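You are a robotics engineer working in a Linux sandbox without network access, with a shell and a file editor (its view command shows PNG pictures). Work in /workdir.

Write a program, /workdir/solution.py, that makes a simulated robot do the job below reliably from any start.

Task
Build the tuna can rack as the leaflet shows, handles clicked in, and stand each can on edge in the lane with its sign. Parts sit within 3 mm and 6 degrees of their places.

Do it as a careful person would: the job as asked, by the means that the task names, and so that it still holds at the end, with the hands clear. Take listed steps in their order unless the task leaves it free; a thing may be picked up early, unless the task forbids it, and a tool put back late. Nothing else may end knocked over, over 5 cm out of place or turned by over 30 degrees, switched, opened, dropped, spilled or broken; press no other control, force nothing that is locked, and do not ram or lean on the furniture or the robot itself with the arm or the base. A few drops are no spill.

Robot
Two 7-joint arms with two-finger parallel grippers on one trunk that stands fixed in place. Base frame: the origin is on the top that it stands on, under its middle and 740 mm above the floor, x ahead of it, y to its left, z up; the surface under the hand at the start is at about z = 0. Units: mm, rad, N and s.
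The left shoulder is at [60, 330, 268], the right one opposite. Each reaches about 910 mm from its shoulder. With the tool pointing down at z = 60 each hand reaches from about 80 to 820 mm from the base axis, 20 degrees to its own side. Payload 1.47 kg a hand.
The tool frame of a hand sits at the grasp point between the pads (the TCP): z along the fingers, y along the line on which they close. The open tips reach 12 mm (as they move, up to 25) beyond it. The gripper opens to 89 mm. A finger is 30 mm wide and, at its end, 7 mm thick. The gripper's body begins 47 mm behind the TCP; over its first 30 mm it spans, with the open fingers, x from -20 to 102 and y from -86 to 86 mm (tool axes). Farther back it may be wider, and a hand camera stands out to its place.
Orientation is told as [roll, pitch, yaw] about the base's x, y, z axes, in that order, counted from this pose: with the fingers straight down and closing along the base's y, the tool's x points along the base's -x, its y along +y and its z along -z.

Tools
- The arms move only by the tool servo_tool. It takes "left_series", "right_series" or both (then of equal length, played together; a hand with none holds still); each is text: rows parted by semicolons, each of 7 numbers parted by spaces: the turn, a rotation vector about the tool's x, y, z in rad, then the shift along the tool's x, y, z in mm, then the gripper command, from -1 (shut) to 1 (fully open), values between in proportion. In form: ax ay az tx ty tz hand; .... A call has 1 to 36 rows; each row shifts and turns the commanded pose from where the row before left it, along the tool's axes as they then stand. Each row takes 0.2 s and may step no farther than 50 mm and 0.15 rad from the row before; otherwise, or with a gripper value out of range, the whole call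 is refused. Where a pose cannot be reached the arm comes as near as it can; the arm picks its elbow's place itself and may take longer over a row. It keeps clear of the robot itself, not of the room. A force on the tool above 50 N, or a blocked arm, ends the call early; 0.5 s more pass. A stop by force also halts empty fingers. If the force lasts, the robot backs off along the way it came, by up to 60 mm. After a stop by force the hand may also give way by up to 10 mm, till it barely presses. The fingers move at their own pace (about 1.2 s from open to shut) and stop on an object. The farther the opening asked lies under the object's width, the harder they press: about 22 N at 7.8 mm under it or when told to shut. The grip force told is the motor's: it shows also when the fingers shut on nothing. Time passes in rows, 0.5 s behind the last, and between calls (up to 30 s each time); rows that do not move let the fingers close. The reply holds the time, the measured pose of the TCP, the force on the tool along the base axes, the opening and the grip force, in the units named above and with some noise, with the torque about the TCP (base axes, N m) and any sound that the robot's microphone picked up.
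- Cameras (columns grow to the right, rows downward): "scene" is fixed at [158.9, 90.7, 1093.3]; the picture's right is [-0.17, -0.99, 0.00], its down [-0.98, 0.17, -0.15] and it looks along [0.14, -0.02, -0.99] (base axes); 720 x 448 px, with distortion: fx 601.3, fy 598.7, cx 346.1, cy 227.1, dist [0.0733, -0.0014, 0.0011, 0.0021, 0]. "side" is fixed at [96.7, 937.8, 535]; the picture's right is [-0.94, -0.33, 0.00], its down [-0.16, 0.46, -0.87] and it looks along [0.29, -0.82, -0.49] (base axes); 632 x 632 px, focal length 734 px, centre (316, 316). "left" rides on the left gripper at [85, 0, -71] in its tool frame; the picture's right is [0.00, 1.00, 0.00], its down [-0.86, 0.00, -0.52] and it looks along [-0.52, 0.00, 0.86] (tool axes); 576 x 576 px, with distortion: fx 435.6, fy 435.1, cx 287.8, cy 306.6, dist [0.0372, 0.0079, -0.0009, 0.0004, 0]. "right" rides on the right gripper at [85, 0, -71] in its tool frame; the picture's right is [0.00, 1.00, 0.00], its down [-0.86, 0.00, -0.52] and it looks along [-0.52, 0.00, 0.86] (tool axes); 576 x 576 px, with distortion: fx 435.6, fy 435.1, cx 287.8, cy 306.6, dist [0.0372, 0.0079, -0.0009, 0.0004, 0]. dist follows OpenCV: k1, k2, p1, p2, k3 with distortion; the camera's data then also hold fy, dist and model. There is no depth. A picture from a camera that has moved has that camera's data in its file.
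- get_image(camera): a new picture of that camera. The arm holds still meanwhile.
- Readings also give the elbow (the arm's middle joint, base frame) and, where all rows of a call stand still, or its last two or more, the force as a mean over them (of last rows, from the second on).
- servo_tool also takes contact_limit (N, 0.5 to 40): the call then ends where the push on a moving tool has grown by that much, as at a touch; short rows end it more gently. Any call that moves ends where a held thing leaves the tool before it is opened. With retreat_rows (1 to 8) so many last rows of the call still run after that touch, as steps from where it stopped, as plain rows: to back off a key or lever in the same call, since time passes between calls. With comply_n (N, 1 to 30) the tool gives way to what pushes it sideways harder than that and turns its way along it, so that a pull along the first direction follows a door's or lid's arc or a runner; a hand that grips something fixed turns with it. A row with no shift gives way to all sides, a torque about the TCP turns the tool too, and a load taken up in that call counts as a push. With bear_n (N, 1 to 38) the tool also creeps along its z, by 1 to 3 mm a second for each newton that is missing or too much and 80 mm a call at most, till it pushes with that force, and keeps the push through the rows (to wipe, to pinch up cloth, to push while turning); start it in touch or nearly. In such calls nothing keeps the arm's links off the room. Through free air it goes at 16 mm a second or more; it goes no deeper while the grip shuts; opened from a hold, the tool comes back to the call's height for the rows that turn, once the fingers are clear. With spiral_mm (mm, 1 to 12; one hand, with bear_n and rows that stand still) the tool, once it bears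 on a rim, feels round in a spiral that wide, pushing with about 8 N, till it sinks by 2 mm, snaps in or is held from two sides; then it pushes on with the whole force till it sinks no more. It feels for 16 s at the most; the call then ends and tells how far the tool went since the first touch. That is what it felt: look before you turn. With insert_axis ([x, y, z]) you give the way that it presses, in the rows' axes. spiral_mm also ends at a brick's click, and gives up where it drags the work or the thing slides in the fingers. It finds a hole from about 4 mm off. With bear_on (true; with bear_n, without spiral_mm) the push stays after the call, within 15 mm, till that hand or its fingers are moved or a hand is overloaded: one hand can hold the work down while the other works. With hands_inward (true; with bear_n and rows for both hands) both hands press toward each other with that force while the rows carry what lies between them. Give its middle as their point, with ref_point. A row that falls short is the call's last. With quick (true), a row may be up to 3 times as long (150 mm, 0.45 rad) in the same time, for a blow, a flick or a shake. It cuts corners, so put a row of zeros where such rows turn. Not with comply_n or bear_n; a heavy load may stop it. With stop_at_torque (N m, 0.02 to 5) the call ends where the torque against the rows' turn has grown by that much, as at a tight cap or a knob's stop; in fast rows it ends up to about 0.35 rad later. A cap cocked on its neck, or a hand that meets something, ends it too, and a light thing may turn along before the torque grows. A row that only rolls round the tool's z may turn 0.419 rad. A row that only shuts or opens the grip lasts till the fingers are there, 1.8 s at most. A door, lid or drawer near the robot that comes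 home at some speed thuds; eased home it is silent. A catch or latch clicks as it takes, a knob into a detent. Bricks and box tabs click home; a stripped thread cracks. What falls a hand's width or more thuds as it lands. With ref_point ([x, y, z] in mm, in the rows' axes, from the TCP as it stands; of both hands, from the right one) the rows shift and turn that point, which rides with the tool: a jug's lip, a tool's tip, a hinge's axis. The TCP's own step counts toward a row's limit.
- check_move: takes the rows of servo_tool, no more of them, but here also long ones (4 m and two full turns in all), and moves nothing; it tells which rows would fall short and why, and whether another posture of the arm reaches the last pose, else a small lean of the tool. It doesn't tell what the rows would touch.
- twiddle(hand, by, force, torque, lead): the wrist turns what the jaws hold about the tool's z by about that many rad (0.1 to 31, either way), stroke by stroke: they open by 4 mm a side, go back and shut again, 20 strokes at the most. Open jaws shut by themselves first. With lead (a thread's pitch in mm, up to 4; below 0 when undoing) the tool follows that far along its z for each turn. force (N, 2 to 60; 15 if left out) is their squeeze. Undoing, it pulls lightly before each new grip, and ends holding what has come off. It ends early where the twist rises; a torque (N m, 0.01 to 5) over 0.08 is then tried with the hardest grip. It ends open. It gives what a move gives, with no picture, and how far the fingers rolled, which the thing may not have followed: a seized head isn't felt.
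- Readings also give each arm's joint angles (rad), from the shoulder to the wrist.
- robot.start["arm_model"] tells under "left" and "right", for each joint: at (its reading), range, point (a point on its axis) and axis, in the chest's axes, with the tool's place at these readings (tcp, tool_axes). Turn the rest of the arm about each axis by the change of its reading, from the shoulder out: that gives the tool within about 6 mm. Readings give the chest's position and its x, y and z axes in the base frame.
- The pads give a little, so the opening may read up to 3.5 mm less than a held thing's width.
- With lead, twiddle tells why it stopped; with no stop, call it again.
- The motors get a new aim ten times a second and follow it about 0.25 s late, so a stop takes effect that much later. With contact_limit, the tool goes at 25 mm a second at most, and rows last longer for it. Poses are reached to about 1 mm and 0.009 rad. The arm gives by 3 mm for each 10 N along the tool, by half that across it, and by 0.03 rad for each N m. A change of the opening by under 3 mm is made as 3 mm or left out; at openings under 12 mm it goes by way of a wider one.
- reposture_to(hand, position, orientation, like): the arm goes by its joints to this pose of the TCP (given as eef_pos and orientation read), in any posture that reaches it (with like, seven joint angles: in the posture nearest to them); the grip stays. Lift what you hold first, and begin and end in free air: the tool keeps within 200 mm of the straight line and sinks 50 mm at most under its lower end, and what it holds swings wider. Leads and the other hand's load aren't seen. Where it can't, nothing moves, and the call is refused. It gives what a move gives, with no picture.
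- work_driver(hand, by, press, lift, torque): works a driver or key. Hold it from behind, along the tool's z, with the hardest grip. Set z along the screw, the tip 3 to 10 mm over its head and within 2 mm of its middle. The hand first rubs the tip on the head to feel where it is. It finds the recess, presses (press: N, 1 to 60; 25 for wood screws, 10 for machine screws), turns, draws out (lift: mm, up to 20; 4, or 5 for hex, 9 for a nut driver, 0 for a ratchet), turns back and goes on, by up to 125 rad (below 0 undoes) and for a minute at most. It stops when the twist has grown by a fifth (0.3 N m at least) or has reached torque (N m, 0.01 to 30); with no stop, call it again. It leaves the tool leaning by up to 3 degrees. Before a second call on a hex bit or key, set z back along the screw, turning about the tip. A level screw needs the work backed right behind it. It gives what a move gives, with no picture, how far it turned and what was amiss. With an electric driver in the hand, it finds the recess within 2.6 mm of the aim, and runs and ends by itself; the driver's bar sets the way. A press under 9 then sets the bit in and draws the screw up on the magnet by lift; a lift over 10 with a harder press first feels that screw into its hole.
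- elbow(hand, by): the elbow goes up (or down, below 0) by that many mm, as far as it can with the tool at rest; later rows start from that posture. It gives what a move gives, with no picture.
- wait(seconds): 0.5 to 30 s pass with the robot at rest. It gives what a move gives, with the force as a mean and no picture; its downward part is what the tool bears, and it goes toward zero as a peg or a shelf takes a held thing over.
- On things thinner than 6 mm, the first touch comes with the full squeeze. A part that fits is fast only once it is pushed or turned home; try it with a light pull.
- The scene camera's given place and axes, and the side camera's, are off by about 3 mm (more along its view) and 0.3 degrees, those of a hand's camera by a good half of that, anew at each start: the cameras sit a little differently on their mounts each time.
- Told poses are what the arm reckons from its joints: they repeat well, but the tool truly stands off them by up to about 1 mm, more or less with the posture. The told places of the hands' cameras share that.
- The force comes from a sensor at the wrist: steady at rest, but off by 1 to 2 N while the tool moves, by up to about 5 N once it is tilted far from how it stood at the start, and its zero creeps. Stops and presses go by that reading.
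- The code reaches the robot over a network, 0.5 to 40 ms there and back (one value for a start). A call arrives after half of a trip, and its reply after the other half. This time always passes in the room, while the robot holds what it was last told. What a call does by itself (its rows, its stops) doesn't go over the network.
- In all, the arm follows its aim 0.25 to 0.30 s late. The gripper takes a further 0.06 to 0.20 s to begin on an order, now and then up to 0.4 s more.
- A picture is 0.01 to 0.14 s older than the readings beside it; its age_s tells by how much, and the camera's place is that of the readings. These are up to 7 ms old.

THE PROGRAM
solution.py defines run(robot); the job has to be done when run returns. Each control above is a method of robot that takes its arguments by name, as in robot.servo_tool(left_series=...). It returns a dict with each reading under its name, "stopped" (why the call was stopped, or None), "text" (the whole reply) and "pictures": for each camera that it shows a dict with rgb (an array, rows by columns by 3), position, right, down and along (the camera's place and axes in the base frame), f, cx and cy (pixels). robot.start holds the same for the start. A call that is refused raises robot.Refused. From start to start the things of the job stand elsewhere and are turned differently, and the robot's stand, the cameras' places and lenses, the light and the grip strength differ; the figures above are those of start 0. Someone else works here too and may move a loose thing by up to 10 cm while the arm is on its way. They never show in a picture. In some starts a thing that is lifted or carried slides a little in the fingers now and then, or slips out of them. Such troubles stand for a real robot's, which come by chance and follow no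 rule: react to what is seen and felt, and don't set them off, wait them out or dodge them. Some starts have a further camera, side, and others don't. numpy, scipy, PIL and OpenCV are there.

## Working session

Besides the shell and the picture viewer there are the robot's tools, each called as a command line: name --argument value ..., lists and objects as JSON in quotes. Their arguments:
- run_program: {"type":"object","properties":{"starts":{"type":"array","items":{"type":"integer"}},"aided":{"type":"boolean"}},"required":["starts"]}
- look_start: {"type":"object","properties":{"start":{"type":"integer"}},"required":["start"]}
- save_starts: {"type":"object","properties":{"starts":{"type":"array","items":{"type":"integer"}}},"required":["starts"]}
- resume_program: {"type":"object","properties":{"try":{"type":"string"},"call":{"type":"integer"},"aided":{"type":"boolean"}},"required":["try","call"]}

Start 0 reads:
time_s: 0.0
left_eef_pos: [425.2, 245.7, 331.6]
left_orientation: [0.0, 0.0, 0.0]
left_wrist_force: [0.0, 0.0, 0.0]
left_ft_torque: [0.0, 0.0, 0.0]
left_gripper_width: 88.8
left_finger_force: 0.1
left_joint angles: [1.339, -0.597, -0.827, 2.073, -0.428, 1.506, -2.506]
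left_elbow: [66.0, 471.0, 529.8]
right_eef_pos: [382.2, -87.8, 292.9]
right_orientation: [0.0, 0.001, -0.004]
right_wrist_force: [0.0, 0.0, 0.0]
right_ft_torque: [0.0, 0.0, 0.0]
right_gripper_width: 88.8
right_finger_force: 0.0
right_joint angles: [0.831, -0.258, -0.168, 2.119, -0.044, 1.279, -2.456]
right_elbow: [50.1, -354.1, 565.1]
chest position: [-0.1, 0.1, 268.1]
chest axes: [[1.0, 0.0, 0.0], [0.0, 1.0, 0.0], [0.0, 0.0, 1.0]]
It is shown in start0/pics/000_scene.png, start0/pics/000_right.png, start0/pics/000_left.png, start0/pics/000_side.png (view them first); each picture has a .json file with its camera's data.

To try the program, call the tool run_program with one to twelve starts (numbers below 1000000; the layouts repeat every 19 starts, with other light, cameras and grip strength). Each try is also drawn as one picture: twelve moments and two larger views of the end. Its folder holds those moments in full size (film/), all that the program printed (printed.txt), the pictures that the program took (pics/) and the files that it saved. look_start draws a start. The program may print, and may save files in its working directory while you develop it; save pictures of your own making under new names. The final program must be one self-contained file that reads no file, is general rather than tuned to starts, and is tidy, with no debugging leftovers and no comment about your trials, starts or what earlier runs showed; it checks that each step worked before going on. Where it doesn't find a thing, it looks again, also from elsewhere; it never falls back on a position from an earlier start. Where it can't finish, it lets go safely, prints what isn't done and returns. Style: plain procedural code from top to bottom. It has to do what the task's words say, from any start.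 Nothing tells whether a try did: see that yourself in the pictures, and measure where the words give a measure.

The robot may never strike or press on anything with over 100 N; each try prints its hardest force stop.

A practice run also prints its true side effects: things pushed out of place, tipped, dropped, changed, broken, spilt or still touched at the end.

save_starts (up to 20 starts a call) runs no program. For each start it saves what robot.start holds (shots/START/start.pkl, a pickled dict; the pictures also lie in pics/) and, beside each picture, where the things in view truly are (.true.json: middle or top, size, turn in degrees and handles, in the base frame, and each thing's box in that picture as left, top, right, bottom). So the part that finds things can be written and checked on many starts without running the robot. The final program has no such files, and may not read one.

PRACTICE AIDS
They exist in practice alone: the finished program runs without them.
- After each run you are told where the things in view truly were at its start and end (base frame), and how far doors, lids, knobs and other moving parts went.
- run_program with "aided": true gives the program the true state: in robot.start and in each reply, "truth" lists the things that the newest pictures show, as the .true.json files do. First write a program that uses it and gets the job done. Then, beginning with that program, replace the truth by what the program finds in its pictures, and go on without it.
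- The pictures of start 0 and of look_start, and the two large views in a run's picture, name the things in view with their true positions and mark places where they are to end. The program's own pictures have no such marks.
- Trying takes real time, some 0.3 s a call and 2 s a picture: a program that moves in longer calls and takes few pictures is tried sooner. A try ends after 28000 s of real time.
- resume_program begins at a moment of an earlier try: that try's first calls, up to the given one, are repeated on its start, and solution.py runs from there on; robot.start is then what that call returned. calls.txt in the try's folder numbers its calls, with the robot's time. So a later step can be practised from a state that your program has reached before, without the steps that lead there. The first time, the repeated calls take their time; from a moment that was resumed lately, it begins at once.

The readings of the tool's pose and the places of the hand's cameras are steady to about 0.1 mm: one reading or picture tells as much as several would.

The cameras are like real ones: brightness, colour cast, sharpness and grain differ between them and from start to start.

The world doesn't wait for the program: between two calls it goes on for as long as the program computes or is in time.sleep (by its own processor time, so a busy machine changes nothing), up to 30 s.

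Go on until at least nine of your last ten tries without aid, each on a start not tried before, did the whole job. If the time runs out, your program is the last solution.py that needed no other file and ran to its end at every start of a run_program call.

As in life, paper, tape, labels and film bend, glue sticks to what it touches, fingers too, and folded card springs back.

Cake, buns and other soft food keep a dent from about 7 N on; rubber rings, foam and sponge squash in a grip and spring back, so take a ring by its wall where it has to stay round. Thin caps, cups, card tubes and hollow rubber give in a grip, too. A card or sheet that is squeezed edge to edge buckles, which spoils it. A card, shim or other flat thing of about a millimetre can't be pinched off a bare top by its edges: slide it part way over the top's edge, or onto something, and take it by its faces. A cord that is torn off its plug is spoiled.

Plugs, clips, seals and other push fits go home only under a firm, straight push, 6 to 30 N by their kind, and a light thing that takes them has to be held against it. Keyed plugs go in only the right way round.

```bash
cd /workdir; ls -laR . | head -50; cat start0/pics/*.json; nproc; python3 --version; pip list 2>/dev/null | head -50
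```

```text
.:
total 16
drwxr-xr-x  4 agent agent 4096 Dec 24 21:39 .
drwxr-xr-x 22 root  root  4096 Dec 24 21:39 ..
drwxr-xr-x  2 agent agent 4096 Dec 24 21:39 pics
drwxr-xr-x  3 agent agent 4096 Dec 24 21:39 start0

./pics:
total 8
drwxr-xr-x 2 agent agent 4096 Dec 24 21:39 .
drwxr-xr-x 4 agent agent 4096 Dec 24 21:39 ..

./start0:
total 12
drwxr-xr-x 3 agent agent 4096 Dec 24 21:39 .
drwxr-xr-x 4 agent agent 4096 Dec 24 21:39 ..
drwxr-xr-x 2 agent agent 4096 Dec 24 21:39 pics

./start0/pics:
total 1856
drwxr-xr-x 2 agent agent   4096 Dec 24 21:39 .
drwxr-xr-x 3 agent agent   4096 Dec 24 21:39 ..
-rw-r--r-- 1 agent agent    268 Jan  1  1970 000_left.json
-rw-r--r-- 1 agent agent 401936 Jan  1  1970 000_left.png
-rw-r--r-- 1 agent agent    271 Jan  1  1970 000_right.json
-rw-r--r-- 1 agent agent 448495 Jan  1  1970 000_right.png
-rw-r--r-- 1 agent agent    274 Jan  1  1970 000_scene.json
-rw-r--r-- 1 agent agent 455809 Jan  1  1970 000_scene.png
-rw-r--r-- 1 agent agent    195 Jan  1  1970 000_side.json
-rw-r--r-- 1 agent agent 558563 Jan  1  1970 000_side.png
{"position": [339.9, 244.9, 402.0], "right": [-0.0011, 1.0, -0.0], "down": [0.8565, 0.0009, 0.5162], "along": [0.5162, 0.0006, -0.8565], "f": 435.6, "cx": 287.8, "cy": 306.6, "fy": 435.1, "dist": [0.0372, 0.0079, -0.0009, 0.0004, 0], "model": "radial", "age_s": 0.041}{"position": [297.9, -87.8, 362.9], "right": [0.0024, 1.0, -0.0008], "down": [0.8574, -0.0016, 0.5147], "along": [0.5147, -0.002, -0.8574], "f": 435.6, "cx": 287.8, "cy": 306.6, "fy": 435.1, "dist": [0.0372, 0.0079, -0.0009, 0.0004, 0], "model": "radial", "age_s": 0.017}{"position": [158.9, 90.7, 1093.3], "right": [-0.1675, -0.9859, 0.0], "down": [-0.9754, 0.1657, -0.1452], "along": [0.1431, -0.0243, -0.9894], "f": 601.3, "cx": 346.1, "cy": 227.1, "fy":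 598.7, "dist": [0.0733, -0.0014, 0.0011, 0.0021, 0], "model": "radial", "age_s": 0.087}{"position": [96.7, 937.8, 535.0], "right": [-0.9433, -0.3319, 0.0], "down": [-0.1624, 0.4615, -0.8721], "along": [0.2895, -0.8227, -0.4893], "f": 734.1, "cx": 316.0, "cy": 316.0, "age_s": 0.112}2
Python 3.13.15
```

View /workdir/start0/pics/000_scene.png

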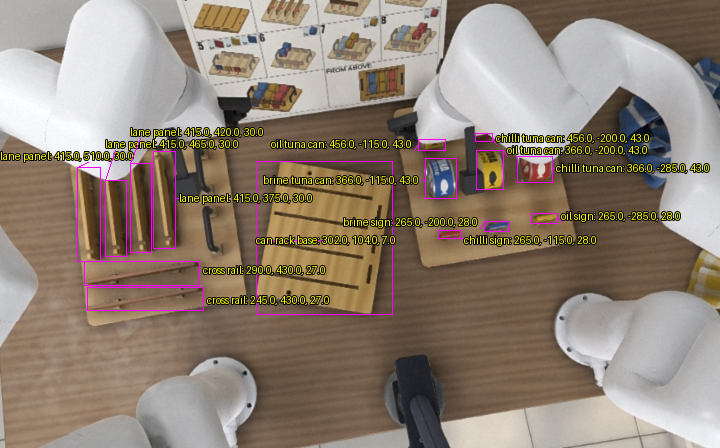

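View /workdir/start0/pics/000_right.png

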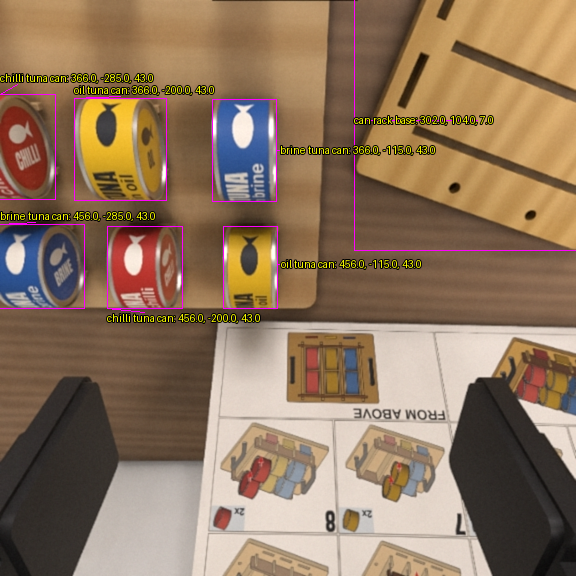

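View /workdir/start0/pics/000_left.png

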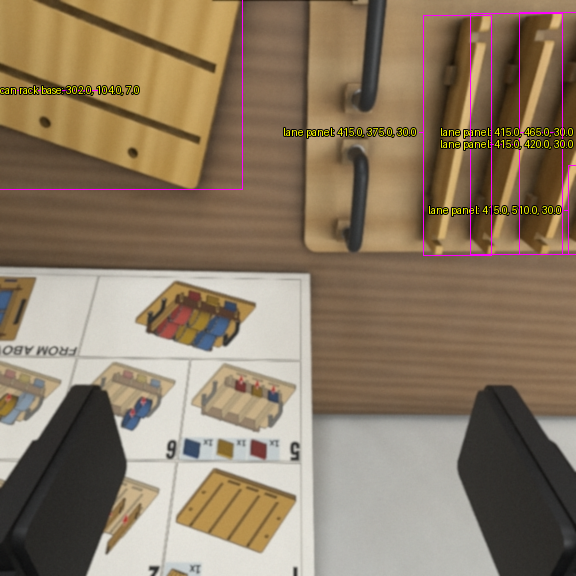

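View /workdir/start0/pics/000_side.png

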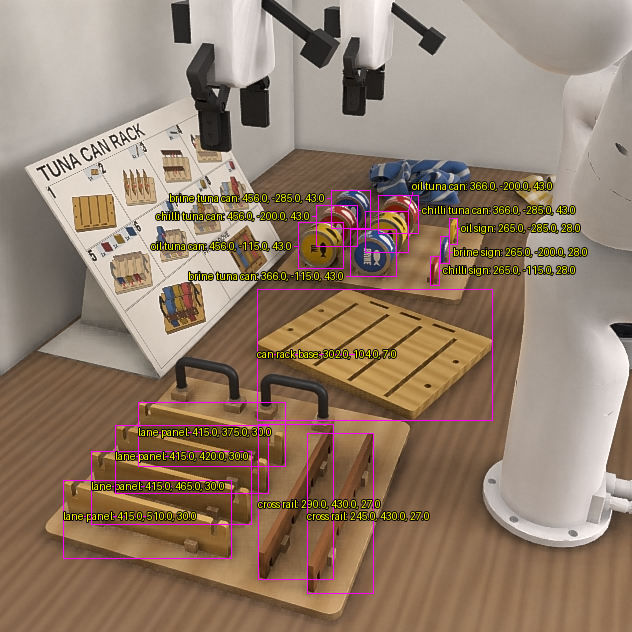

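save_starts --starts '[0,1,2,3,4,5,6,7,8,9,10,11,12,13,14,15,16,17,18]'

```text
shots/0: start.pkl, pics/000_scene.true.json, pics/000_right.true.json, pics/000_left.true.json, pics/000_side.true.json
shots/1: start.pkl, pics/000_scene.true.json, pics/000_right.true.json, pics/000_left.true.json, pics/000_side.true.json
shots/2: start.pkl, pics/000_scene.true.json, pics/000_right.true.json, pics/000_left.true.json, pics/000_side.true.json
shots/3: start.pkl, pics/000_scene.true.json, pics/000_right.true.json, pics/000_left.true.json, pics/000_side.true.json
shots/4: start.pkl, pics/000_scene.true.json, pics/000_right.true.json, pics/000_left.true.json, pics/000_side.true.json
shots/5: start.pkl, pics/000_scene.true.json, pics/000_right.true.json, pics/000_left.true.json, pics/000_side.true.json
shots/6: start.pkl, pics/000_scene.true.json, pics/000_right.true.json, pics/000_left.true.json, pics/000_side.true.json
shots/7: start.pkl, pics/000_scene.true.json, pics/000_right.true.json, pics/000_left.true.json, pics/000_side.true.json
shots/8: start.pkl, pics/000_scene.true.json, pics/000_right.true.json, pics/000_left.true.json, pics/000_side.true.json
shots/9: start.pkl, pics/000_scene.true.json, pics/000_right.true.json, pics/000_left.true.json, pics/000_side.true.json
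shots/10: start.pkl, pics/000_scene.true.json, pics/000_right.true.json, pics/000_left.true.json, pics/000_side.true.json
shots/11: start.pkl, pics/000_scene.true.json, pics/000_right.true.json, pics/000_left.true.json, pics/000_side.true.json
shots/12: start.pkl, pics/000_scene.true.json, pics/000_right.true.json, pics/000_left.true.json, pics/000_side.true.json
shots/13: start.pkl, pics/000_scene.true.json, pics/000_right.true.json, pics/000_left.true.json, pics/000_side.true.json
shots/14: start.pkl, pics/000_scene.true.json, pics/000_right.true.json, pics/000_left.true.json, pics/000_side.true.json
shots/15: start.pkl, pics/000_scene.true.json, pics/000_right.true.json, pics/000_left.true.json, pics/000_side.true.json
shots/16: start.pkl, pics/000_scene.true.json, pics/000_right.true.json, pics/000_left.true.json, pics/000_side.true.json
shots/17: start.pkl, pics/000_scene.true.json, pics/000_right.true.json, pics/000_left.true.json, pics/000_side.true.json
shots/18: start.pkl, pics/000_scene.true.json, pics/000_right.true.json, pics/000_left.true.json, pics/000_side.true.json
```

```bash
cd /workdir; ls shots/0 shots/0/pics; cat shots/0/pics/000_scene.true.json; echo; cat shots/0/pics/000_side.true.json; python3 -c "
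import pickle
d=pickle.load(open('shots/0/start.pkl','rb'))
for k,v in d.items():
    if k=='pictures':
        for c,p in v.items(): print(c,{a:(b if a!='rgb' else b.shape) for a,b in p.items()})
    else: print(k,v)
"; python3 -c "import numpy,scipy,cv2,PIL;print(numpy.__version__,scipy.__version__,cv2.__version__,PIL.__version__)"; free -g
```

```text
shots/0:
pics
start.pkl

shots/0/pics:
000_left.json
000_left.png
000_left.true.json
000_right.json
000_right.png
000_right.true.json
000_scene.json
000_scene.png
000_scene.true.json
000_side.json
000_side.png
000_side.true.json
{"time_s": 0.0, "things": [{"name": "can rack base", "centre": [302.0, 104.0, 7.0], "size": [250.0, 208.0, 14.0], "yaw": -19.0, "tilt": 0, "foot_top_z": [0.0, 14.0], "box": [256, 161, 392, 314]}, {"name": "lane panel", "centre": [415.0, 510.0, 30.0], "size": [172.0, 6.0, 40.0], "yaw": 0.0, "tilt": 0, "foot_top_z": [10.0, 50.0], "box": [77, 167, 100, 261]}, {"name": "lane panel", "centre": [415.0, 465.0, 30.0], "size": [172.0, 6.0, 40.0], "yaw": 0.0, "tilt": 0, "foot_top_z": [10.0, 50.0], "box": [105, 180, 126, 256]}, {"name": "lane panel", "centre": [415.0, 420.0, 30.0], "size": [172.0, 6.0, 40.0], "yaw": 0.0, "tilt": 0, "foot_top_z": [10.0, 50.0], "box": [130, 163, 151, 252]}, {"name": "lane panel", "centre": [415.0, 375.0, 30.0], "size": [172.0, 6.0, 40.0], "yaw": 0.0, "tilt": 0, "foot_top_z": [10.0, 50.0], "box": [153, 151, 175, 248]}, {"name": "cross rail", "centre": [290.0, 430.0, 27.0], "size": [190.0, 6.0, 34.0], "yaw": -90.0, "tilt": 0, "foot_top_z": [10.0, 44.0], "box": [84, 261, 199, 285]}, {"name": "cross rail", "centre": [245.0, 430.0, 27.0], "size": [190.0, 6.0, 34.0], "yaw": -90.0, "tilt": 0, "foot_top_z": [10.0, 44.0], "box": [87, 287, 203, 310]}, {"name": "brine sign", "centre":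 [265.0, -200.0, 28.0], "size": [34.0, 6.0, 36.0], "yaw": -90.0, "tilt": 0, "foot_top_z": [10.0, 46.0], "box": [484, 221, 509, 231]}, {"name": "brine tuna can", "centre": [456.0, -285.0, 43.0], "size": [66.0, 66.0, 38.0], "yaw": 180.0, "tilt": 90, "foot_top_z": [9.0, 77.0]}, {"name": "brine tuna can", "centre": [366.0, -115.0, 43.0], "size": [66.0, 66.0, 38.0], "yaw": -180.0, "tilt": 90, "foot_top_z": [9.0, 77.0], "box": [425, 158, 456, 198]}, {"name": "oil sign", "centre": [265.0, -285.0, 28.0], "size": [34.0, 6.0, 36.0], "yaw": -90.0, "tilt": 0, "foot_top_z": [10.0, 46.0], "box": [531, 213, 557, 223]}, {"name": "oil tuna can", "centre": [456.0, -115.0, 43.0], "size": [66.0, 66.0, 38.0], "yaw": 180.0, "tilt": 90, "foot_top_z": [9.0, 77.0], "box": [418, 139, 445, 150]}, {"name": "oil tuna can", "centre": [366.0, -200.0, 43.0], "size": [66.0, 66.0, 38.0], "yaw": -180.0, "tilt": 90, "foot_top_z": [9.0, 77.0], "box": [476, 150, 503, 189]}, {"name": "chilli sign", "centre": [265.0, -115.0, 28.0], "size": [34.0, 6.0, 36.0], "yaw": -90.0, "tilt": 0, "foot_top_z": [10.0, 46.0], "box": [438, 230, 460, 238]}, {"name": "chilli tuna can", "centre": [456.0, -200.0, 43.0], "size": [66.0, 66.0, 38.0], "yaw": 180.0, "tilt": 90, "foot_top_z": [9.0, 77.0], "box": [475, 133, 492, 141]}, {"name": "chilli tuna can", "centre": [366.0, -285.0, 43.0], "size": [66.0, 66.0, 38.0], "yaw": -180.0, "tilt": 90, "foot_top_z": [9.0, 77.0], "box": [517, 156, 552, 182]}]}
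{"time_s": 0.0, "things": [{"name": "can rack base", "centre": [302.0, 104.0, 7.0], "size": [250.0, 208.0, 14.0], "yaw": -19.0, "tilt": 0, "foot_top_z": [0.0, 14.0], "box": [257, 289, 492, 420]}, {"name": "lane panel", "centre": [415.0, 510.0, 30.0], "size": [172.0, 6.0, 40.0], "yaw": 0.0, "tilt": 0, "foot_top_z": [10.0, 50.0], "box": [63, 480, 231, 558]}, {"name": "lane panel", "centre": [415.0, 465.0, 30.0], "size": [172.0, 6.0, 40.0], "yaw": 0.0, "tilt": 0, "foot_top_z": [10.0, 50.0], "box": [91, 451, 251, 524]}, {"name": "lane panel", "centre": [415.0, 420.0, 30.0], "size": [172.0, 6.0, 40.0], "yaw": 0.0, "tilt": 0, "foot_top_z": [10.0, 50.0], "box": [115, 425, 268, 493]}, {"name": "lane panel", "centre": [415.0, 375.0, 30.0], "size": [172.0, 6.0, 40.0], "yaw": 0.0, "tilt": 0, "foot_top_z": [10.0, 50.0], "box": [138, 402, 285, 466]}, {"name": "cross rail", "centre": [290.0, 430.0, 27.0], "size": [190.0, 6.0, 34.0], "yaw": -90.0, "tilt": 0, "foot_top_z": [10.0, 44.0], "box": [258, 424, 333, 579]}, {"name": "cross rail", "centre": [245.0, 430.0, 27.0], "size": [190.0, 6.0, 34.0], "yaw": -90.0, "tilt": 0, "foot_top_z": [10.0, 44.0], "box": [307, 433, 373, 593]}, {"name": "brine sign", "centre": [265.0, -200.0, 28.0], "size": [34.0, 6.0, 36.0], "yaw": -90.0, "tilt": 0, "foot_top_z": [10.0, 46.0], "box": [440, 236, 449, 263]}, {"name": "brine tuna can", "centre": [456.0, -285.0, 43.0], "size": [66.0, 66.0, 38.0], "yaw": 180.0, "tilt": 90, "foot_top_z": [9.0, 77.0], "box": [331, 190, 370, 228]}, {"name": "brine tuna can", "centre": [366.0, -115.0, 43.0], "size": [66.0, 66.0, 38.0], "yaw": -180.0, "tilt": 90, "foot_top_z": [9.0, 77.0], "box": [350, 229, 396, 276]}, {"name": "oil sign", "centre": [265.0, -285.0, 28.0], "size": [34.0, 6.0, 36.0], "yaw": -90.0, "tilt": 0, "foot_top_z":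 [10.0, 46.0], "box": [449, 218, 457, 244]}, {"name": "oil tuna can", "centre": [456.0, -115.0, 43.0], "size": [66.0, 66.0, 38.0], "yaw": 180.0, "tilt": 90, "foot_top_z": [9.0, 77.0], "box": [298, 222, 343, 268]}, {"name": "oil tuna can", "centre": [366.0, -200.0, 43.0], "size": [66.0, 66.0, 38.0], "yaw": -180.0, "tilt": 90, "foot_top_z": [9.0, 77.0], "box": [365, 211, 408, 252]}, {"name": "chilli sign", "centre": [265.0, -115.0, 28.0], "size": [34.0, 6.0, 36.0], "yaw": -90.0, "tilt": 0, "foot_top_z": [10.0, 46.0], "box": [430, 256, 439, 285]}, {"name": "chilli tuna can", "centre": [456.0, -200.0, 43.0], "size": [66.0, 66.0, 38.0], "yaw": 180.0, "tilt": 90, "foot_top_z": [9.0, 77.0], "box": [316, 205, 357, 246]}, {"name": "chilli tuna can", "centre": [366.0, -285.0, 43.0], "size": [66.0, 66.0, 38.0], "yaw": -180.0, "tilt": 90, "foot_top_z": [9.0, 77.0], "box": [378, 195, 418, 233]}]}stopped None
text time_s: 0.0
left_eef_pos: [425.2, 245.7, 331.6]
left_orientation: [0.0, 0.0, 0.0]
left_wrist_force: [0.0, 0.0, 0.0]
left_ft_torque: [0.0, 0.0, 0.0]
left_gripper_width: 88.8
left_finger_force: 0.1
left_joint angles: [1.339, -0.597, -0.827, 2.073, -0.428, 1.506, -2.506]
left_elbow: [66.0, 471.0, 529.8]
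right_eef_pos: [382.2, -87.8, 292.9]
right_orientation: [0.0, 0.001, -0.004]
right_wrist_force: [0.0, 0.0, 0.0]
right_ft_torque: [0.0, 0.0, 0.0]
right_gripper_width: 88.8
right_finger_force: 0.0
right_joint angles: [0.831, -0.258, -0.168, 2.119, -0.044, 1.279, -2.456]
right_elbow: [50.1, -354.1, 565.1]
chest position: [-0.1, 0.1, 268.1]
chest axes: [[1.0, 0.0, 0.0], [0.0, 1.0, 0.0], [0.0, 0.0, 1.0]]
time_s 0.0
left_eef_pos [425.2, 245.7, 331.6]
left_orientation [0.0, 0.0, 0.0]
left_wrist_force [0.0, 0.0, 0.0]
left_ft_torque [0.0, 0.0, 0.0]
left_gripper_width 88.8
left_finger_force 0.1
left_joint angles [1.339, -0.597, -0.827, 2.073, -0.428, 1.506, -2.506]
left_elbow [66.0, 471.0, 529.8]
right_eef_pos [382.2, -87.8, 292.9]
right_orientation [0.0, 0.001, -0.004]
right_wrist_force [0.0, 0.0, 0.0]
right_ft_torque [0.0, 0.0, 0.0]
right_gripper_width 88.8
right_finger_force 0.0
right_joint angles [0.831, -0.258, -0.168, 2.119, -0.044, 1.279, -2.456]
right_elbow [50.1, -354.1, 565.1]
chest position [-0.1, 0.1, 268.1]
chest axes [[1.0, 0.0, 0.0], [0.0, 1.0, 0.0], [0.0, 0.0, 1.0]]
scene {'position': array([ 158.9,   90.7, 1093.3]), 'right': array([-0.1675, -0.9859,  0.    ]), 'down': array([-0.9754,  0.1657, -0.1452]), 'along': array([ 0.1431, -0.0243, -0.9894]), 'f': 601.3, 'cx': 346.1, 'cy': 227.1, 'fy': 598.7, 'dist': array([ 0.0733, -0.0014,  0.0011,  0.0021,  0.    ]), 'model': 'radial', 'age_s': 0.087, 'rgb': (448, 720, 3)}
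right {'position': array([297.9, -87.8, 362.9]), 'right': array([ 2.4e-03,  1.0e+00, -8.0e-04]), 'down': array([ 0.8574, -0.0016,  0.5147]), 'along': array([ 0.5147, -0.002 , -0.8574]), 'f': 435.6, 'cx': 287.8, 'cy': 306.6, 'fy': 435.1, 'dist': array([ 0.0372,  0.0079, -0.0009,  0.0004,  0.    ]), 'model': 'radial', 'age_s': 0.017, 'rgb': (576, 576, 3)}
left {'position': array([339.9, 244.9, 402. ]), 'right': array([-0.0011,  1.    , -0.    ]), 'down': array([0.8565, 0.0009, 0.5162]), 'along': array([ 5.162e-01,  6.000e-04, -8.565e-01]), 'f': 435.6, 'cx': 287.8, 'cy': 306.6, 'fy': 435.1, 'dist': array([ 0.0372,  0.0079, -0.0009,  0.0004,  0.    ]), 'model': 'radial', 'age_s': 0.041, 'rgb': (576, 576, 3)}
side {'position': array([ 96.7, 937.8, 535. ]), 'right': array([-0.9433, -0.3319,  0.    ]), 'down': array([-0.1624,  0.4615, -0.8721]), 'along': array([ 0.2895, -0.8227, -0.4893]), 'f': 734.1, 'cx': 316.0, 'cy': 316.0, 'age_s': 0.112, 'rgb': (632, 632, 3)}
arm_model {'left': {'at': [1.33867, -0.59725, -0.82659, 2.07345, -0.42795, 1.50639, -2.50559], 'range': [[-3.05433, 3.05433], [-2.02458, 2.05949], [-3.05433, 3.05433], [-0.05236, 3.15905], [-3.05433, 3.05433], [-1.65806, 3.10669], [-3.05433, 3.05433]], 'point': [[60.0, 330.0, 0.0], [60.0, 330.0, 0.0], [22.1, 490.4, 242.3], [66.4, 470.6, 262.3], [364.1, 290.7, 310.6], [364.1, 290.7, 310.6], [425.2, 245.5, 213.6]], 'axis': [[0.0, 0.0, -1.0], [0.9732, 0.23, 0.0], [0.1294, -0.5473, -0.8269], [0.5193, 0.7478, -0.4137], [-0.8026, 0.593, 0.0645], [0.5943, 0.8043, 0.0004], [0.0, -0.0004, 1.0]], 'slides': [False, False, False, False, False, False, False], 'tcp': [425.2, 245.6, 63.8], 'tool_axes': [[-1.0, 0.0003, 0.0], [0.0003, 1.0, 0.0004], [0.0, 0.0004, -1.0]]}, 'right': {'at': [0.83147, -0.25831, -0.16668, 2.11883, -0.04328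, 1.2795, -2.45533], 'range': [[-3.05433, 3.05433], [-2.02458, 2.05949], [-3.05433, 3.05433], [-0.05236, 3.15905], [-3.05433, 3.05433], [-1.65806, 3.10669], [-3.05433, 3.05433]], 'point': [[60.0, -330.0, 0.0], [60.0, -330.0, 0.0], [9.6, -385.3, 283.3], [49.7, -354.2, 296.5], [323.6, -135.8, 271.8], [323.6, -135.8, 271.8], [382.4, -87.9, 174.7]], 'axis': [[0.0, 0.0, 1.0], [-0.739, 0.6737, 0.0], [-0.1721, -0.1888, 0.9668], [-0.6206, 0.783, 0.0424], [0.7426, 0.6043, -0.2886], [-0.6309, 0.7759, 0.001], [-0.0018, -0.0001, -1.0]], 'slides': [False, False, False, False, False, False, False], 'tcp': [382.1, -87.9, 24.9], 'tool_axes': [[-1.0, 0.0036, 0.0018], [0.0036, 1.0, -0.0001], [-0.0018, -0.0001, -1.0]]}}
2.3.5 1.16.1 4.12.0 12.3.0
               total        used        free      shared  buff/cache   available
Mem:               3           0           3           0           0           3
Swap:              0           0           0
```

```bash
cd /workdir; mkdir -p tmp; cat > tmp/sum.py <<'E'
import json,pickle,glob
for s in range(19):
    d=pickle.load(open(f'shots/{s}/start.pkl','rb'))
    print('=====',s,list(d['pictures']),d['left_eef_pos'],d['right_eef_pos'],d['chest position'],d['pictures']['scene']['position'],d['pictures']['scene']['rgb'].shape, d['pictures']['left']['rgb'].shape,d['pictures']['left']['f'], d['arm_model']['left']['point'][0], d['left_orientation'], d['right_orientation'])
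    T={}
    for f in glob.glob(f'shots/{s}/pics/*.true.json'):
        for t in json.load(open(f))['things']:
            T[(t['name'],tuple(t['centre']))]=t
    for k in sorted(T):
        t=T[k]
        print('   ',t['name'],t['centre'],t['size'],t['yaw'],t['tilt'],{a:b for a,b in t.items() if a not in('name','centre','size','yaw','tilt','box','foot_top_z')} or '')
E
python3 tmp/sum.py > tmp/sum.txt; head -130 tmp/sum.txt; grep -E "=====|base" tmp/sum.txt
```

```text
===== 0 ['scene', 'right', 'left', 'side'] [425.2, 245.7, 331.6] [382.2, -87.8, 292.9] [-0.1, 0.1, 268.1] [ 158.9   90.7 1093.3] (448, 720, 3) (576, 576, 3) 435.6 [60.0, 330.0, 0.0] [0.0, 0.0, 0.0] [0.0, 0.001, -0.004]
    brine sign [265.0, -200.0, 28.0] [34.0, 6.0, 36.0] -90.0 0 
    brine tuna can [366.0, -115.0, 43.0] [66.0, 66.0, 38.0] -180.0 90 
    brine tuna can [456.0, -285.0, 43.0] [66.0, 66.0, 38.0] 180.0 90 
    can rack base [302.0, 104.0, 7.0] [250.0, 208.0, 14.0] -19.0 0 
    chilli sign [265.0, -115.0, 28.0] [34.0, 6.0, 36.0] -90.0 0 
    chilli tuna can [366.0, -285.0, 43.0] [66.0, 66.0, 38.0] -180.0 90 
    chilli tuna can [456.0, -200.0, 43.0] [66.0, 66.0, 38.0] 180.0 90 
    cross rail [245.0, 430.0, 27.0] [190.0, 6.0, 34.0] -90.0 0 
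    cross rail [290.0, 430.0, 27.0] [190.0, 6.0, 34.0] -90.0 0 
    lane panel [415.0, 375.0, 30.0] [172.0, 6.0, 40.0] 0.0 0 
    lane panel [415.0, 420.0, 30.0] [172.0, 6.0, 40.0] 0.0 0 
    lane panel [415.0, 465.0, 30.0] [172.0, 6.0, 40.0] 0.0 0 
    lane panel [415.0, 510.0, 30.0] [172.0, 6.0, 40.0] 0.0 0 
    oil sign [265.0, -285.0, 28.0] [34.0, 6.0, 36.0] -90.0 0 
    oil tuna can [366.0, -200.0, 43.0] [66.0, 66.0, 38.0] -180.0 90 
    oil tuna can [456.0, -115.0, 43.0] [66.0, 66.0, 38.0] 180.0 90 
===== 1 ['scene', 'right', 'left', 'side'] [292.3, 656.7, 279.2] [456.9, -75.6, 259.8] [-0.1, -0.2, 268.1] [ -35.8  -65.4 1079.1] (448, 720, 3) (576, 576, 3) 435.6 [60.0, 330.0, 0.0] [0.002, -0.002, 0.0] [0.002, -0.002, 0.002]
    brine sign [215.0, -200.0, 28.0] [34.0, 6.0, 36.0] -90.0 0 
    brine tuna can [316.0, -115.0, 43.0] [66.0, 66.0, 38.0] -180.0 90 
    brine tuna can [406.0, -285.0, 43.0] [66.0, 66.0, 38.0] -180.0 90 
    can rack base [288.0, 117.0, 7.0] [250.0, 208.0, 14.0] -90.0 0 
    chilli sign [215.0, -115.0, 28.0] [34.0, 6.0, 36.0] -90.0 0 
    chilli tuna can [316.0, -285.0, 43.0] [66.0, 66.0, 38.0] -180.0 90 
    chilli tuna can [406.0, -200.0, 43.0] [66.0, 66.0, 38.0] -180.0 90 
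    cross rail [195.0, 430.0, 27.0] [190.0, 6.0, 34.0] -90.0 0 
    cross rail [240.0, 430.0, 27.0] [190.0, 6.0, 34.0] -90.0 0 
    lane panel [365.0, 375.0, 30.0] [172.0, 6.0, 40.0] 0.0 0 
    lane panel [365.0, 420.0, 30.0] [172.0, 6.0, 40.0] 0.0 0 
    lane panel [365.0, 465.0, 30.0] [172.0, 6.0, 40.0] 0.0 0 
    lane panel [365.0, 510.0, 30.0] [172.0, 6.0, 40.0] 0.0 0 
    oil sign [215.0, -285.0, 28.0] [34.0, 6.0, 36.0] -90.0 0 
    oil tuna can [316.0, -200.0, 43.0] [66.0, 66.0, 38.0] -180.0 90 
    oil tuna can [406.0, -115.0, 43.0] [66.0, 66.0, 38.0] -180.0 90 
===== 2 ['scene', 'right', 'left', 'side'] [375.7, 270.3, 313.9] [442.7, -135.0, 265.2] [-0.1, -0.1, 267.9] [ -93.2   18.9 1032. ] (448, 720, 3) (576, 576, 3) 435.6 [60.0, 330.0, 0.0] [0.0, 0.0, 0.0] [0.0, 0.0, 0.0]
    brine sign [215.0, -200.0, 28.0] [34.0, 6.0, 36.0] -90.0 0 
    brine tuna can [316.0, -115.0, 43.0] [66.0, 66.0, 38.0] -180.0 90 
    brine tuna can [406.0, -285.0, 43.0] [66.0, 66.0, 38.0] 180.0 90 
    can rack base [246.0, 87.0, 7.0] [250.0, 208.0, 14.0] -86.0 0 
    chilli sign [215.0, -115.0, 28.0] [34.0, 6.0, 36.0] -90.0 0 
    chilli tuna can [316.0, -285.0, 43.0] [66.0, 66.0, 38.0] -180.0 90 
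    chilli tuna can [406.0, -200.0, 43.0] [66.0, 66.0, 38.0] 180.0 90 
    cross rail [195.0, 430.0, 27.0] [190.0, 6.0, 34.0] -90.0 0 
    cross rail [240.0, 430.0, 27.0] [190.0, 6.0, 34.0] -90.0 0 
    lane panel [365.0, 375.0, 30.0] [172.0, 6.0, 40.0] 0.0 0 
    lane panel [365.0, 420.0, 30.0] [172.0, 6.0, 40.0] 0.0 0 
    lane panel [365.0, 465.0, 30.0] [172.0, 6.0, 40.0] 0.0 0 
    lane panel [365.0, 510.0, 30.0] [172.0, 6.0, 40.0] 0.0 0 
    oil sign [215.0, -285.0, 28.0] [34.0, 6.0, 36.0] -90.0 0 
    oil tuna can [316.0, -200.0, 43.0] [66.0, 66.0, 38.0] -180.0 90 
    oil tuna can [406.0, -115.0, 43.0] [66.0, 66.0, 38.0] 180.0 90 
===== 3 ['scene', 'right', 'left', 'side'] [401.7, 230.4, 339.4] [432.0, -166.3, 284.2] [0.1, -0.1, 268.0] [ 114.8  -61.  1076.8] (448, 720, 3) (576, 576, 3) 435.6 [60.0, 330.0, 0.0] [0.0, 0.0, 0.0] [0.0, 0.0, 0.0]
    brine sign [265.0, -250.0, 28.0] [34.0, 6.0, 36.0] -90.0 0 
    brine tuna can [366.0, -165.0, 43.0] [66.0, 66.0, 38.0] -180.0 90 
    brine tuna can [456.0, -335.0, 43.0] [66.0, 66.0, 38.0] 180.0 90 
    can rack base [286.0, 46.0, 7.0] [250.0, 208.0, 14.0] -86.0 0 
    chilli sign [265.0, -165.0, 28.0] [34.0, 6.0, 36.0] -90.0 0 
    chilli tuna can [366.0, -335.0, 43.0] [66.0, 66.0, 38.0] -180.0 90 
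    chilli tuna can [456.0, -250.0, 43.0] [66.0, 66.0, 38.0] 180.0 90 
    cross rail [248.0, 373.0, 27.0] [190.0, 6.0, 34.0] -88.0 0 
    cross rail [293.0, 374.0, 27.0] [190.0, 6.0, 34.0] -88.0 0 
    lane panel [416.0, 457.0, 30.0] [172.0, 6.0, 40.0] 2.0 0 
    lane panel [417.0, 412.0, 30.0] [172.0, 6.0, 40.0] 2.0 0 
    lane panel [418.0, 367.0, 30.0] [172.0, 6.0, 40.0] 2.0 0 
    lane panel [420.0, 322.0, 30.0] [172.0, 6.0, 40.0] 2.0 0 
    oil sign [265.0, -335.0, 28.0] [34.0, 6.0, 36.0] -90.0 0 
    oil tuna can [366.0, -250.0, 43.0] [66.0, 66.0, 38.0] -180.0 90 
    oil tuna can [456.0, -165.0, 43.0] [66.0, 66.0, 38.0] 180.0 90 
===== 4 ['scene', 'right', 'left', 'side'] [399.2, 393.6, 306.8] [388.4, -49.0, 295.2] [0.1, 0.1, 267.8] [  55.1 -104.2 1027.6] (448, 720, 3) (576, 576, 3) 435.6 [60.0, 330.0, 0.0] [-0.002, 0.0, -0.004] [0.0, 0.0, 0.0]
    brine sign [265.0, -141.0, 28.0] [34.0, 6.0, 36.0] -90.0 0 
    brine tuna can [365.0, -55.0, 43.0] [66.0, 66.0, 38.0] -180.0 90 
    brine tuna can [456.0, -225.0, 43.0] [66.0, 66.0, 38.0] -180.0 90 
    can rack base [293.0, 156.0, 7.0] [250.0, 208.0, 14.0] 171.0 0 
    chilli sign [264.0, -56.0, 28.0] [34.0, 6.0, 36.0] -90.0 0 
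    chilli tuna can [366.0, -225.0, 43.0] [66.0, 66.0, 38.0] -180.0 90 
    chilli tuna can [456.0, -140.0, 43.0] [66.0, 66.0, 38.0] -180.0 90 
    cross rail [245.0, 480.0, 27.0] [190.0, 6.0, 34.0] -90.0 0 
    cross rail [290.0, 480.0, 27.0] [190.0, 6.0, 34.0] -90.0 0 
    lane panel [415.0, 425.0, 30.0] [172.0, 6.0, 40.0] 0.0 0 
    lane panel [415.0, 470.0, 30.0] [172.0, 6.0, 40.0] 0.0 0 
    lane panel [415.0, 515.0, 30.0] [172.0, 6.0, 40.0] 0.0 0 
    lane panel [415.0, 560.0, 30.0] [172.0, 6.0, 40.0] 0.0 0 
    oil sign [265.0, -226.0, 28.0] [34.0, 6.0, 36.0] -90.0 0 
    oil tuna can [366.0, -140.0, 43.0] [66.0, 66.0, 38.0] -180.0 90 
    oil tuna can [455.0, -55.0, 43.0] [66.0, 66.0, 38.0] -180.0 90 
===== 5 ['scene', 'right', 'left', 'side'] [458.8, 375.5, 306.6] [385.2, -69.4, 281.3] [0.0, 0.0, 267.9] [ 134.7  -31.2 1083.3] (448, 720, 3) (576, 576, 3) 435.6 [60.0, 330.0, 0.0] [-0.002, -0.002, 0.0] [0.0, 0.0, 0.0]
    brine sign [215.0, -200.0, 28.0] [34.0, 6.0, 36.0] -90.0 0 
    brine tuna can [316.0, -115.0, 43.0] [66.0, 66.0, 38.0] -180.0 90 
    brine tuna can [406.0, -285.0, 43.0] [66.0, 66.0, 38.0] 180.0 90 
    can rack base [246.0, 101.0, 7.0] [250.0, 208.0, 14.0] -89.0 0 
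    chilli sign [215.0, -115.0, 28.0] [34.0, 6.0, 36.0] -90.0 0 
    chilli tuna can [316.0, -285.0, 43.0] [66.0, 66.0, 38.0] -180.0 90 
    chilli tuna can [406.0, -200.0, 43.0] [66.0, 66.0, 38.0] 180.0 90 
    cross rail [195.0, 430.0, 27.0] [190.0, 6.0, 34.0] -90.0 0 
    cross rail [240.0, 430.0, 27.0] [190.0, 6.0, 34.0] -90.0 0 
    lane panel [365.0, 375.0, 30.0] [172.0, 6.0, 40.0] 0.0 0 
    lane panel [365.0, 420.0, 30.0] [172.0, 6.0, 40.0] 0.0 0 
    lane panel [365.0, 465.0, 30.0] [172.0, 6.0, 40.0] 0.0 0 
    lane panel [365.0, 510.0, 30.0] [172.0, 6.0, 40.0] 0.0 0 
    oil sign [215.0, -285.0, 28.0] [34.0, 6.0, 36.0] -90.0 0 
    oil tuna can [316.0, -200.0, 43.0] [66.0, 66.0, 38.0] -180.0 90 
    oil tuna can [406.0, -115.0, 43.0] [66.0, 66.0, 38.0] 180.0 90 
===== 6 ['scene', 'right', 'left', 'side'] [406.1, 221.7, 284.6] [442.0, -137.4, 292.0] [0.1, 0.0, 267.8] [  65.  -171.5 1023.9] (448, 720, 3) (576, 576, 3) 435.6 [60.0, 330.0, 0.0] [0.0, 0.0, 0.001] [0.0, 0.0, 0.002]
    brine sign [217.0, -202.0, 28.0] [34.0, 6.0, 36.0] -91.0 0 
    brine tuna can [319.0, -118.0, 43.0] [66.0, 66.0, 38.0] 179.0 90 
    brine tuna can [407.0, -289.0, 43.0] [66.0, 66.0, 38.0] 179.0 90 
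    can rack base [312.0, 84.0, 7.0] [250.0, 208.0, 14.0] -5.0 0 
    chilli sign [218.0, -117.0, 28.0] [34.0, 6.0, 36.0] -91.0 0 
    chilli tuna can [317.0, -288.0, 43.0] [66.0, 66.0, 38.0] 179.0 90 
    chilli tuna can [408.0, -204.0, 43.0] [66.0, 66.0, 38.0] 179.0 90 
    cross rail [193.0, 426.0, 27.0] [190.0, 6.0, 34.0] -92.0 0 
    cross rail [238.0, 424.0, 27.0] [190.0, 6.0, 34.0] -92.0 0 
    lane panel [361.0, 366.0, 30.0] [172.0, 6.0, 40.0] -2.0 0 
    lane panel [362.0, 411.0, 30.0] [172.0, 6.0, 40.0] -2.0 0 
    lane panel [364.0, 455.0, 30.0] [172.0, 6.0, 40.0] -2.0 0 
    lane panel [365.0, 500.0, 30.0] [172.0, 6.0, 40.0] -2.0 0 
    oil sign [216.0, -287.0, 28.0] [34.0, 6.0, 36.0] -91.0 0 
    oil tuna can [318.0, -203.0, 43.0] [66.0, 66.0, 38.0] 179.0 90 
    oil tuna can [409.0, -119.0, 43.0] [66.0, 66.0, 38.0] 179.0 90 
===== 7 ['scene', 'right', 'left', 'side'] [400.8, 231.7, 313.5] [389.3, -43.7, 327.1] [0.0, -0.2, 267.9] [-98.4  12.  787.8] (448, 720, 3) (576, 576, 3) 435.6 [60.0, 330.0, 0.0] [0.0, 0.0, 0.0] [0.0, 0.0, 0.0]
    brine sign [220.0, -188.0, 28.0] [34.0, 6.0, 36.0] -90.0 0 
    brine tuna can [321.0, -102.0, 43.0] [66.0, 66.0, 38.0] -180.0 90 
    brine tuna can [411.0, -272.0, 43.0] [66.0, 66.0, 38.0] -180.0 90 
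    can rack base [260.0, 100.0, 7.0] [250.0, 208.0, 14.0] -5.0 0 
    chilli sign [220.0, -103.0, 28.0] [34.0, 6.0, 36.0] -90.0 0 
    chilli tuna can [321.0, -272.0, 43.0] [66.0, 66.0, 38.0] -180.0 90 
    chilli tuna can [411.0, -187.0, 43.0] [66.0, 66.0, 38.0] -180.0 90 
    cross rail [178.0, 414.0, 27.0] [190.0, 6.0, 34.0] -87.0 0 
    cross rail [223.0, 416.0, 27.0] [190.0, 6.0, 34.0] -87.0 0 
    lane panel [343.0, 503.0, 30.0] [172.0, 6.0, 40.0] 3.0 0 
===== 0 ['scene', 'right', 'left', 'side'] [425.2, 245.7, 331.6] [382.2, -87.8, 292.9] [-0.1, 0.1, 268.1] [ 158.9   90.7 1093.3] (448, 720, 3) (576, 576, 3) 435.6 [60.0, 330.0, 0.0] [0.0, 0.0, 0.0] [0.0, 0.001, -0.004]
    can rack base [302.0, 104.0, 7.0] [250.0, 208.0, 14.0] -19.0 0 
===== 1 ['scene', 'right', 'left', 'side'] [292.3, 656.7, 279.2] [456.9, -75.6, 259.8] [-0.1, -0.2, 268.1] [ -35.8  -65.4 1079.1] (448, 720, 3) (576, 576, 3) 435.6 [60.0, 330.0, 0.0] [0.002, -0.002, 0.0] [0.002, -0.002, 0.002]
    can rack base [288.0, 117.0, 7.0] [250.0, 208.0, 14.0] -90.0 0 
===== 2 ['scene', 'right', 'left', 'side'] [375.7, 270.3, 313.9] [442.7, -135.0, 265.2] [-0.1, -0.1, 267.9] [ -93.2   18.9 1032. ] (448, 720, 3) (576, 576, 3) 435.6 [60.0, 330.0, 0.0] [0.0, 0.0, 0.0] [0.0, 0.0, 0.0]
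    can rack base [246.0, 87.0, 7.0] [250.0, 208.0, 14.0] -86.0 0 
===== 3 ['scene', 'right', 'left', 'side'] [401.7, 230.4, 339.4] [432.0, -166.3, 284.2] [0.1, -0.1, 268.0] [ 114.8  -61.  1076.8] (448, 720, 3) (576, 576, 3) 435.6 [60.0, 330.0, 0.0] [0.0, 0.0, 0.0] [0.0, 0.0, 0.0]
    can rack base [286.0, 46.0, 7.0] [250.0, 208.0, 14.0] -86.0 0 
===== 4 ['scene', 'right', 'left', 'side'] [399.2, 393.6, 306.8] [388.4, -49.0, 295.2] [0.1, 0.1, 267.8] [  55.1 -104.2 1027.6] (448, 720, 3) (576, 576, 3) 435.6 [60.0, 330.0, 0.0] [-0.002, 0.0, -0.004] [0.0, 0.0, 0.0]
    can rack base [293.0, 156.0, 7.0] [250.0, 208.0, 14.0] 171.0 0 
===== 5 ['scene', 'right', 'left', 'side'] [458.8, 375.5, 306.6] [385.2, -69.4, 281.3] [0.0, 0.0, 267.9] [ 134.7  -31.2 1083.3] (448, 720, 3) (576, 576, 3) 435.6 [60.0, 330.0, 0.0] [-0.002, -0.002, 0.0] [0.0, 0.0, 0.0]
    can rack base [246.0, 101.0, 7.0] [250.0, 208.0, 14.0] -89.0 0 
===== 6 ['scene', 'right', 'left', 'side'] [406.1, 221.7, 284.6] [442.0, -137.4, 292.0] [0.1, 0.0, 267.8] [  65.  -171.5 1023.9] (448, 720, 3) (576, 576, 3) 435.6 [60.0, 330.0, 0.0] [0.0, 0.0, 0.001] [0.0, 0.0, 0.002]
    can rack base [312.0, 84.0, 7.0] [250.0, 208.0, 14.0] -5.0 0 
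===== 7 ['scene', 'right', 'left', 'side'] [400.8, 231.7, 313.5] [389.3, -43.7, 327.1] [0.0, -0.2, 267.9] [-98.4  12.  787.8] (448, 720, 3) (576, 576, 3) 435.6 [60.0, 330.0, 0.0] [0.0, 0.0, 0.0] [0.0, 0.0, 0.0]
    can rack base [260.0, 100.0, 7.0] [250.0, 208.0, 14.0] -5.0 0 
===== 8 ['scene', 'right', 'left', 'side'] [410.3, 214.3, 318.5] [385.3, -69.3, 314.4] [-0.0, -0.0, 267.9] [ -10.9   70.3 1398.4] (448, 720, 3) (576, 576, 3) 435.6 [60.0, 330.0, 0.0] [0.0, 0.0, 0.003] [0.0, 0.0, -0.002]
    can rack base [342.0, 111.0, 7.0] [250.0, 208.0, 14.0] -94.0 0 
===== 9 ['scene', 'right', 'left', 'side'] [260.6, 676.6, 329.7] [387.0, -61.0, 302.9] [0.0, 0.1, 268.0] [ -71.9 -280.1  900.8] (448, 720, 3) (576, 576, 3) 435.6 [60.0, 330.0, 0.0] [0.0, 0.0, 0.0] [-0.002, 0.0, 0.0]
    can rack base [335.0, 152.0, 7.0] [250.0, 208.0, 14.0] -90.0 0 
===== 10 ['scene', 'right', 'left', 'side'] [359.3, 155.3, 339.9] [434.4, -160.4, 294.1] [-0.1, -0.2, 268.1] [ -89.6   39.7 1037.4] (448, 720, 3) (576, 576, 3) 435.6 [60.0, 330.0, 0.0] [0.0, 0.0, 0.0] [0.0, -0.002, 0.0]
    can rack base [257.0, 49.0, 7.0] [250.0, 208.0, 14.0] 160.0 0 
===== 11 ['scene', 'right', 'left', 'side'] [367.1, 281.8, 308.7] [387.7, -54.2, 329.2] [0.1, 0.1, 268.1] [ 144.3   50.  1075.2] (448, 720, 3) (576, 576, 3) 435.6 [60.0, 330.0, 0.0] [0.0, -0.002, 0.0] [0.0, 0.0, 0.002]
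    can rack base [285.0, 100.0, 7.0] [250.0, 208.0, 14.0] -90.0 0 
===== 12 ['scene', 'right', 'left', 'side'] [409.7, 417.2, 345.2] [390.1, -32.9, 336.3] [0.0, 0.1, 267.9] [  60.7  -65.  1039.7] (448, 720, 3) (576, 576, 3) 435.6 [60.0, 330.0, 0.0] [0.0, -0.002, 0.002] [-0.002, 0.002, 0.002]
    can rack base [295.0, 150.0, 7.0] [250.0, 208.0, 14.0] -88.0 0 
===== 13 ['scene', 'right', 'left', 'side'] [559.4, 281.0, 238.9] [370.9, -124.5, 337.4] [0.1, 0.1, 268.0] [ -31.1  -24.9 1385. ] (448, 720, 3) (576, 576, 3) 435.6 [60.0, 330.0, 0.0] [0.0, 0.0, 0.002] [-0.004, 0.0, 0.003]
    can rack base [335.0, 50.0, 7.0] [250.0, 208.0, 14.0] -90.0 0 
===== 14 ['scene', 'right', 'left', 'side'] [393.4, 244.1, 342.0] [500.7, -83.9, 339.2] [0.1, 0.0, 268.0] [-120.6   40.3 1369.4] (448, 720, 3) (576, 576, 3) 435.6 [60.0, 330.0, 0.0] [0.0, 0.0, 0.0] [0.0, 0.0, 0.0]
    can rack base [298.0, 98.0, 7.0] [250.0, 208.0, 14.0] -88.0 0 
===== 15 ['scene', 'right', 'left', 'side'] [391.5, 300.0, 291.9] [457.1, -72.6, 257.4] [0.0, -0.1, 267.9] [  56.   212.1 1056.4] (448, 720, 3) (576, 576, 3) 435.6 [60.0, 330.0, 0.0] [0.0, 0.0, 0.0] [0.0, 0.0, 0.0]
    can rack base [289.0, 88.0, 7.0] [250.0, 208.0, 14.0] -94.0 0 
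===== 16 ['scene', 'right', 'left', 'side'] [361.9, 288.6, 313.9] [453.5, -88.3, 239.3] [0.0, -0.1, 267.8] [  32.7  -40.6 1050.2] (448, 720, 3) (576, 576, 3) 435.6 [60.0, 330.0, 0.0] [0.0, 0.0, 0.002] [0.0, 0.0, 0.003]
    can rack base [287.0, 98.0, 7.0] [250.0, 208.0, 14.0] -92.0 0 
===== 17 ['scene', 'right', 'left', 'side'] [394.3, 243.0, 318.9] [440.8, -140.6, 291.8] [-0.0, 0.1, 268.1] [ 213.7  135.9 1074.4] (448, 720, 3) (576, 576, 3) 435.6 [60.0, 330.0, 0.0] [0.002, 0.0, 0.0] [0.0, 0.0, 0.0]
    can rack base [366.0, 60.0, 7.0] [250.0, 208.0, 14.0] -12.0 0 
===== 18 ['scene', 'right', 'left', 'side'] [434.6, 353.5, 285.8] [377.4, -104.3, 342.5] [-0.0, -0.0, 267.9] [  59.9 -140.  1054. ] (448, 720, 3) (576, 576, 3) 435.6 [60.0, 330.0, 0.0] [-0.002, 0.002, 0.002] [0.002, 0.0, 0.0]
    can rack base [243.0, 104.0, 7.0] [250.0, 208.0, 14.0] 92.0 0 
```

```bash
cd /workdir; cat > tmp/mont.py <<'E'
import pickle,numpy as np,cv2
ims=[pickle.load(open(f'shots/{s}/start.pkl','rb'))['pictures']['scene']['rgb'] for s in range(19)]
for k in range(0,19,6):
    sub=ims[k:k+6]
    while len(sub)<6: sub.append(np.zeros_like(ims[0]))
    sub=[cv2.resize(i,(720,448)) for i in sub]
    m=np.vstack([np.hstack(sub[i:i+2]) for i in (0,2,4)])
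    cv2.imwrite(f'tmp/m{k}.png',m[...,::-1])
E
python3 tmp/mont.py
```

```text
(no output)
```

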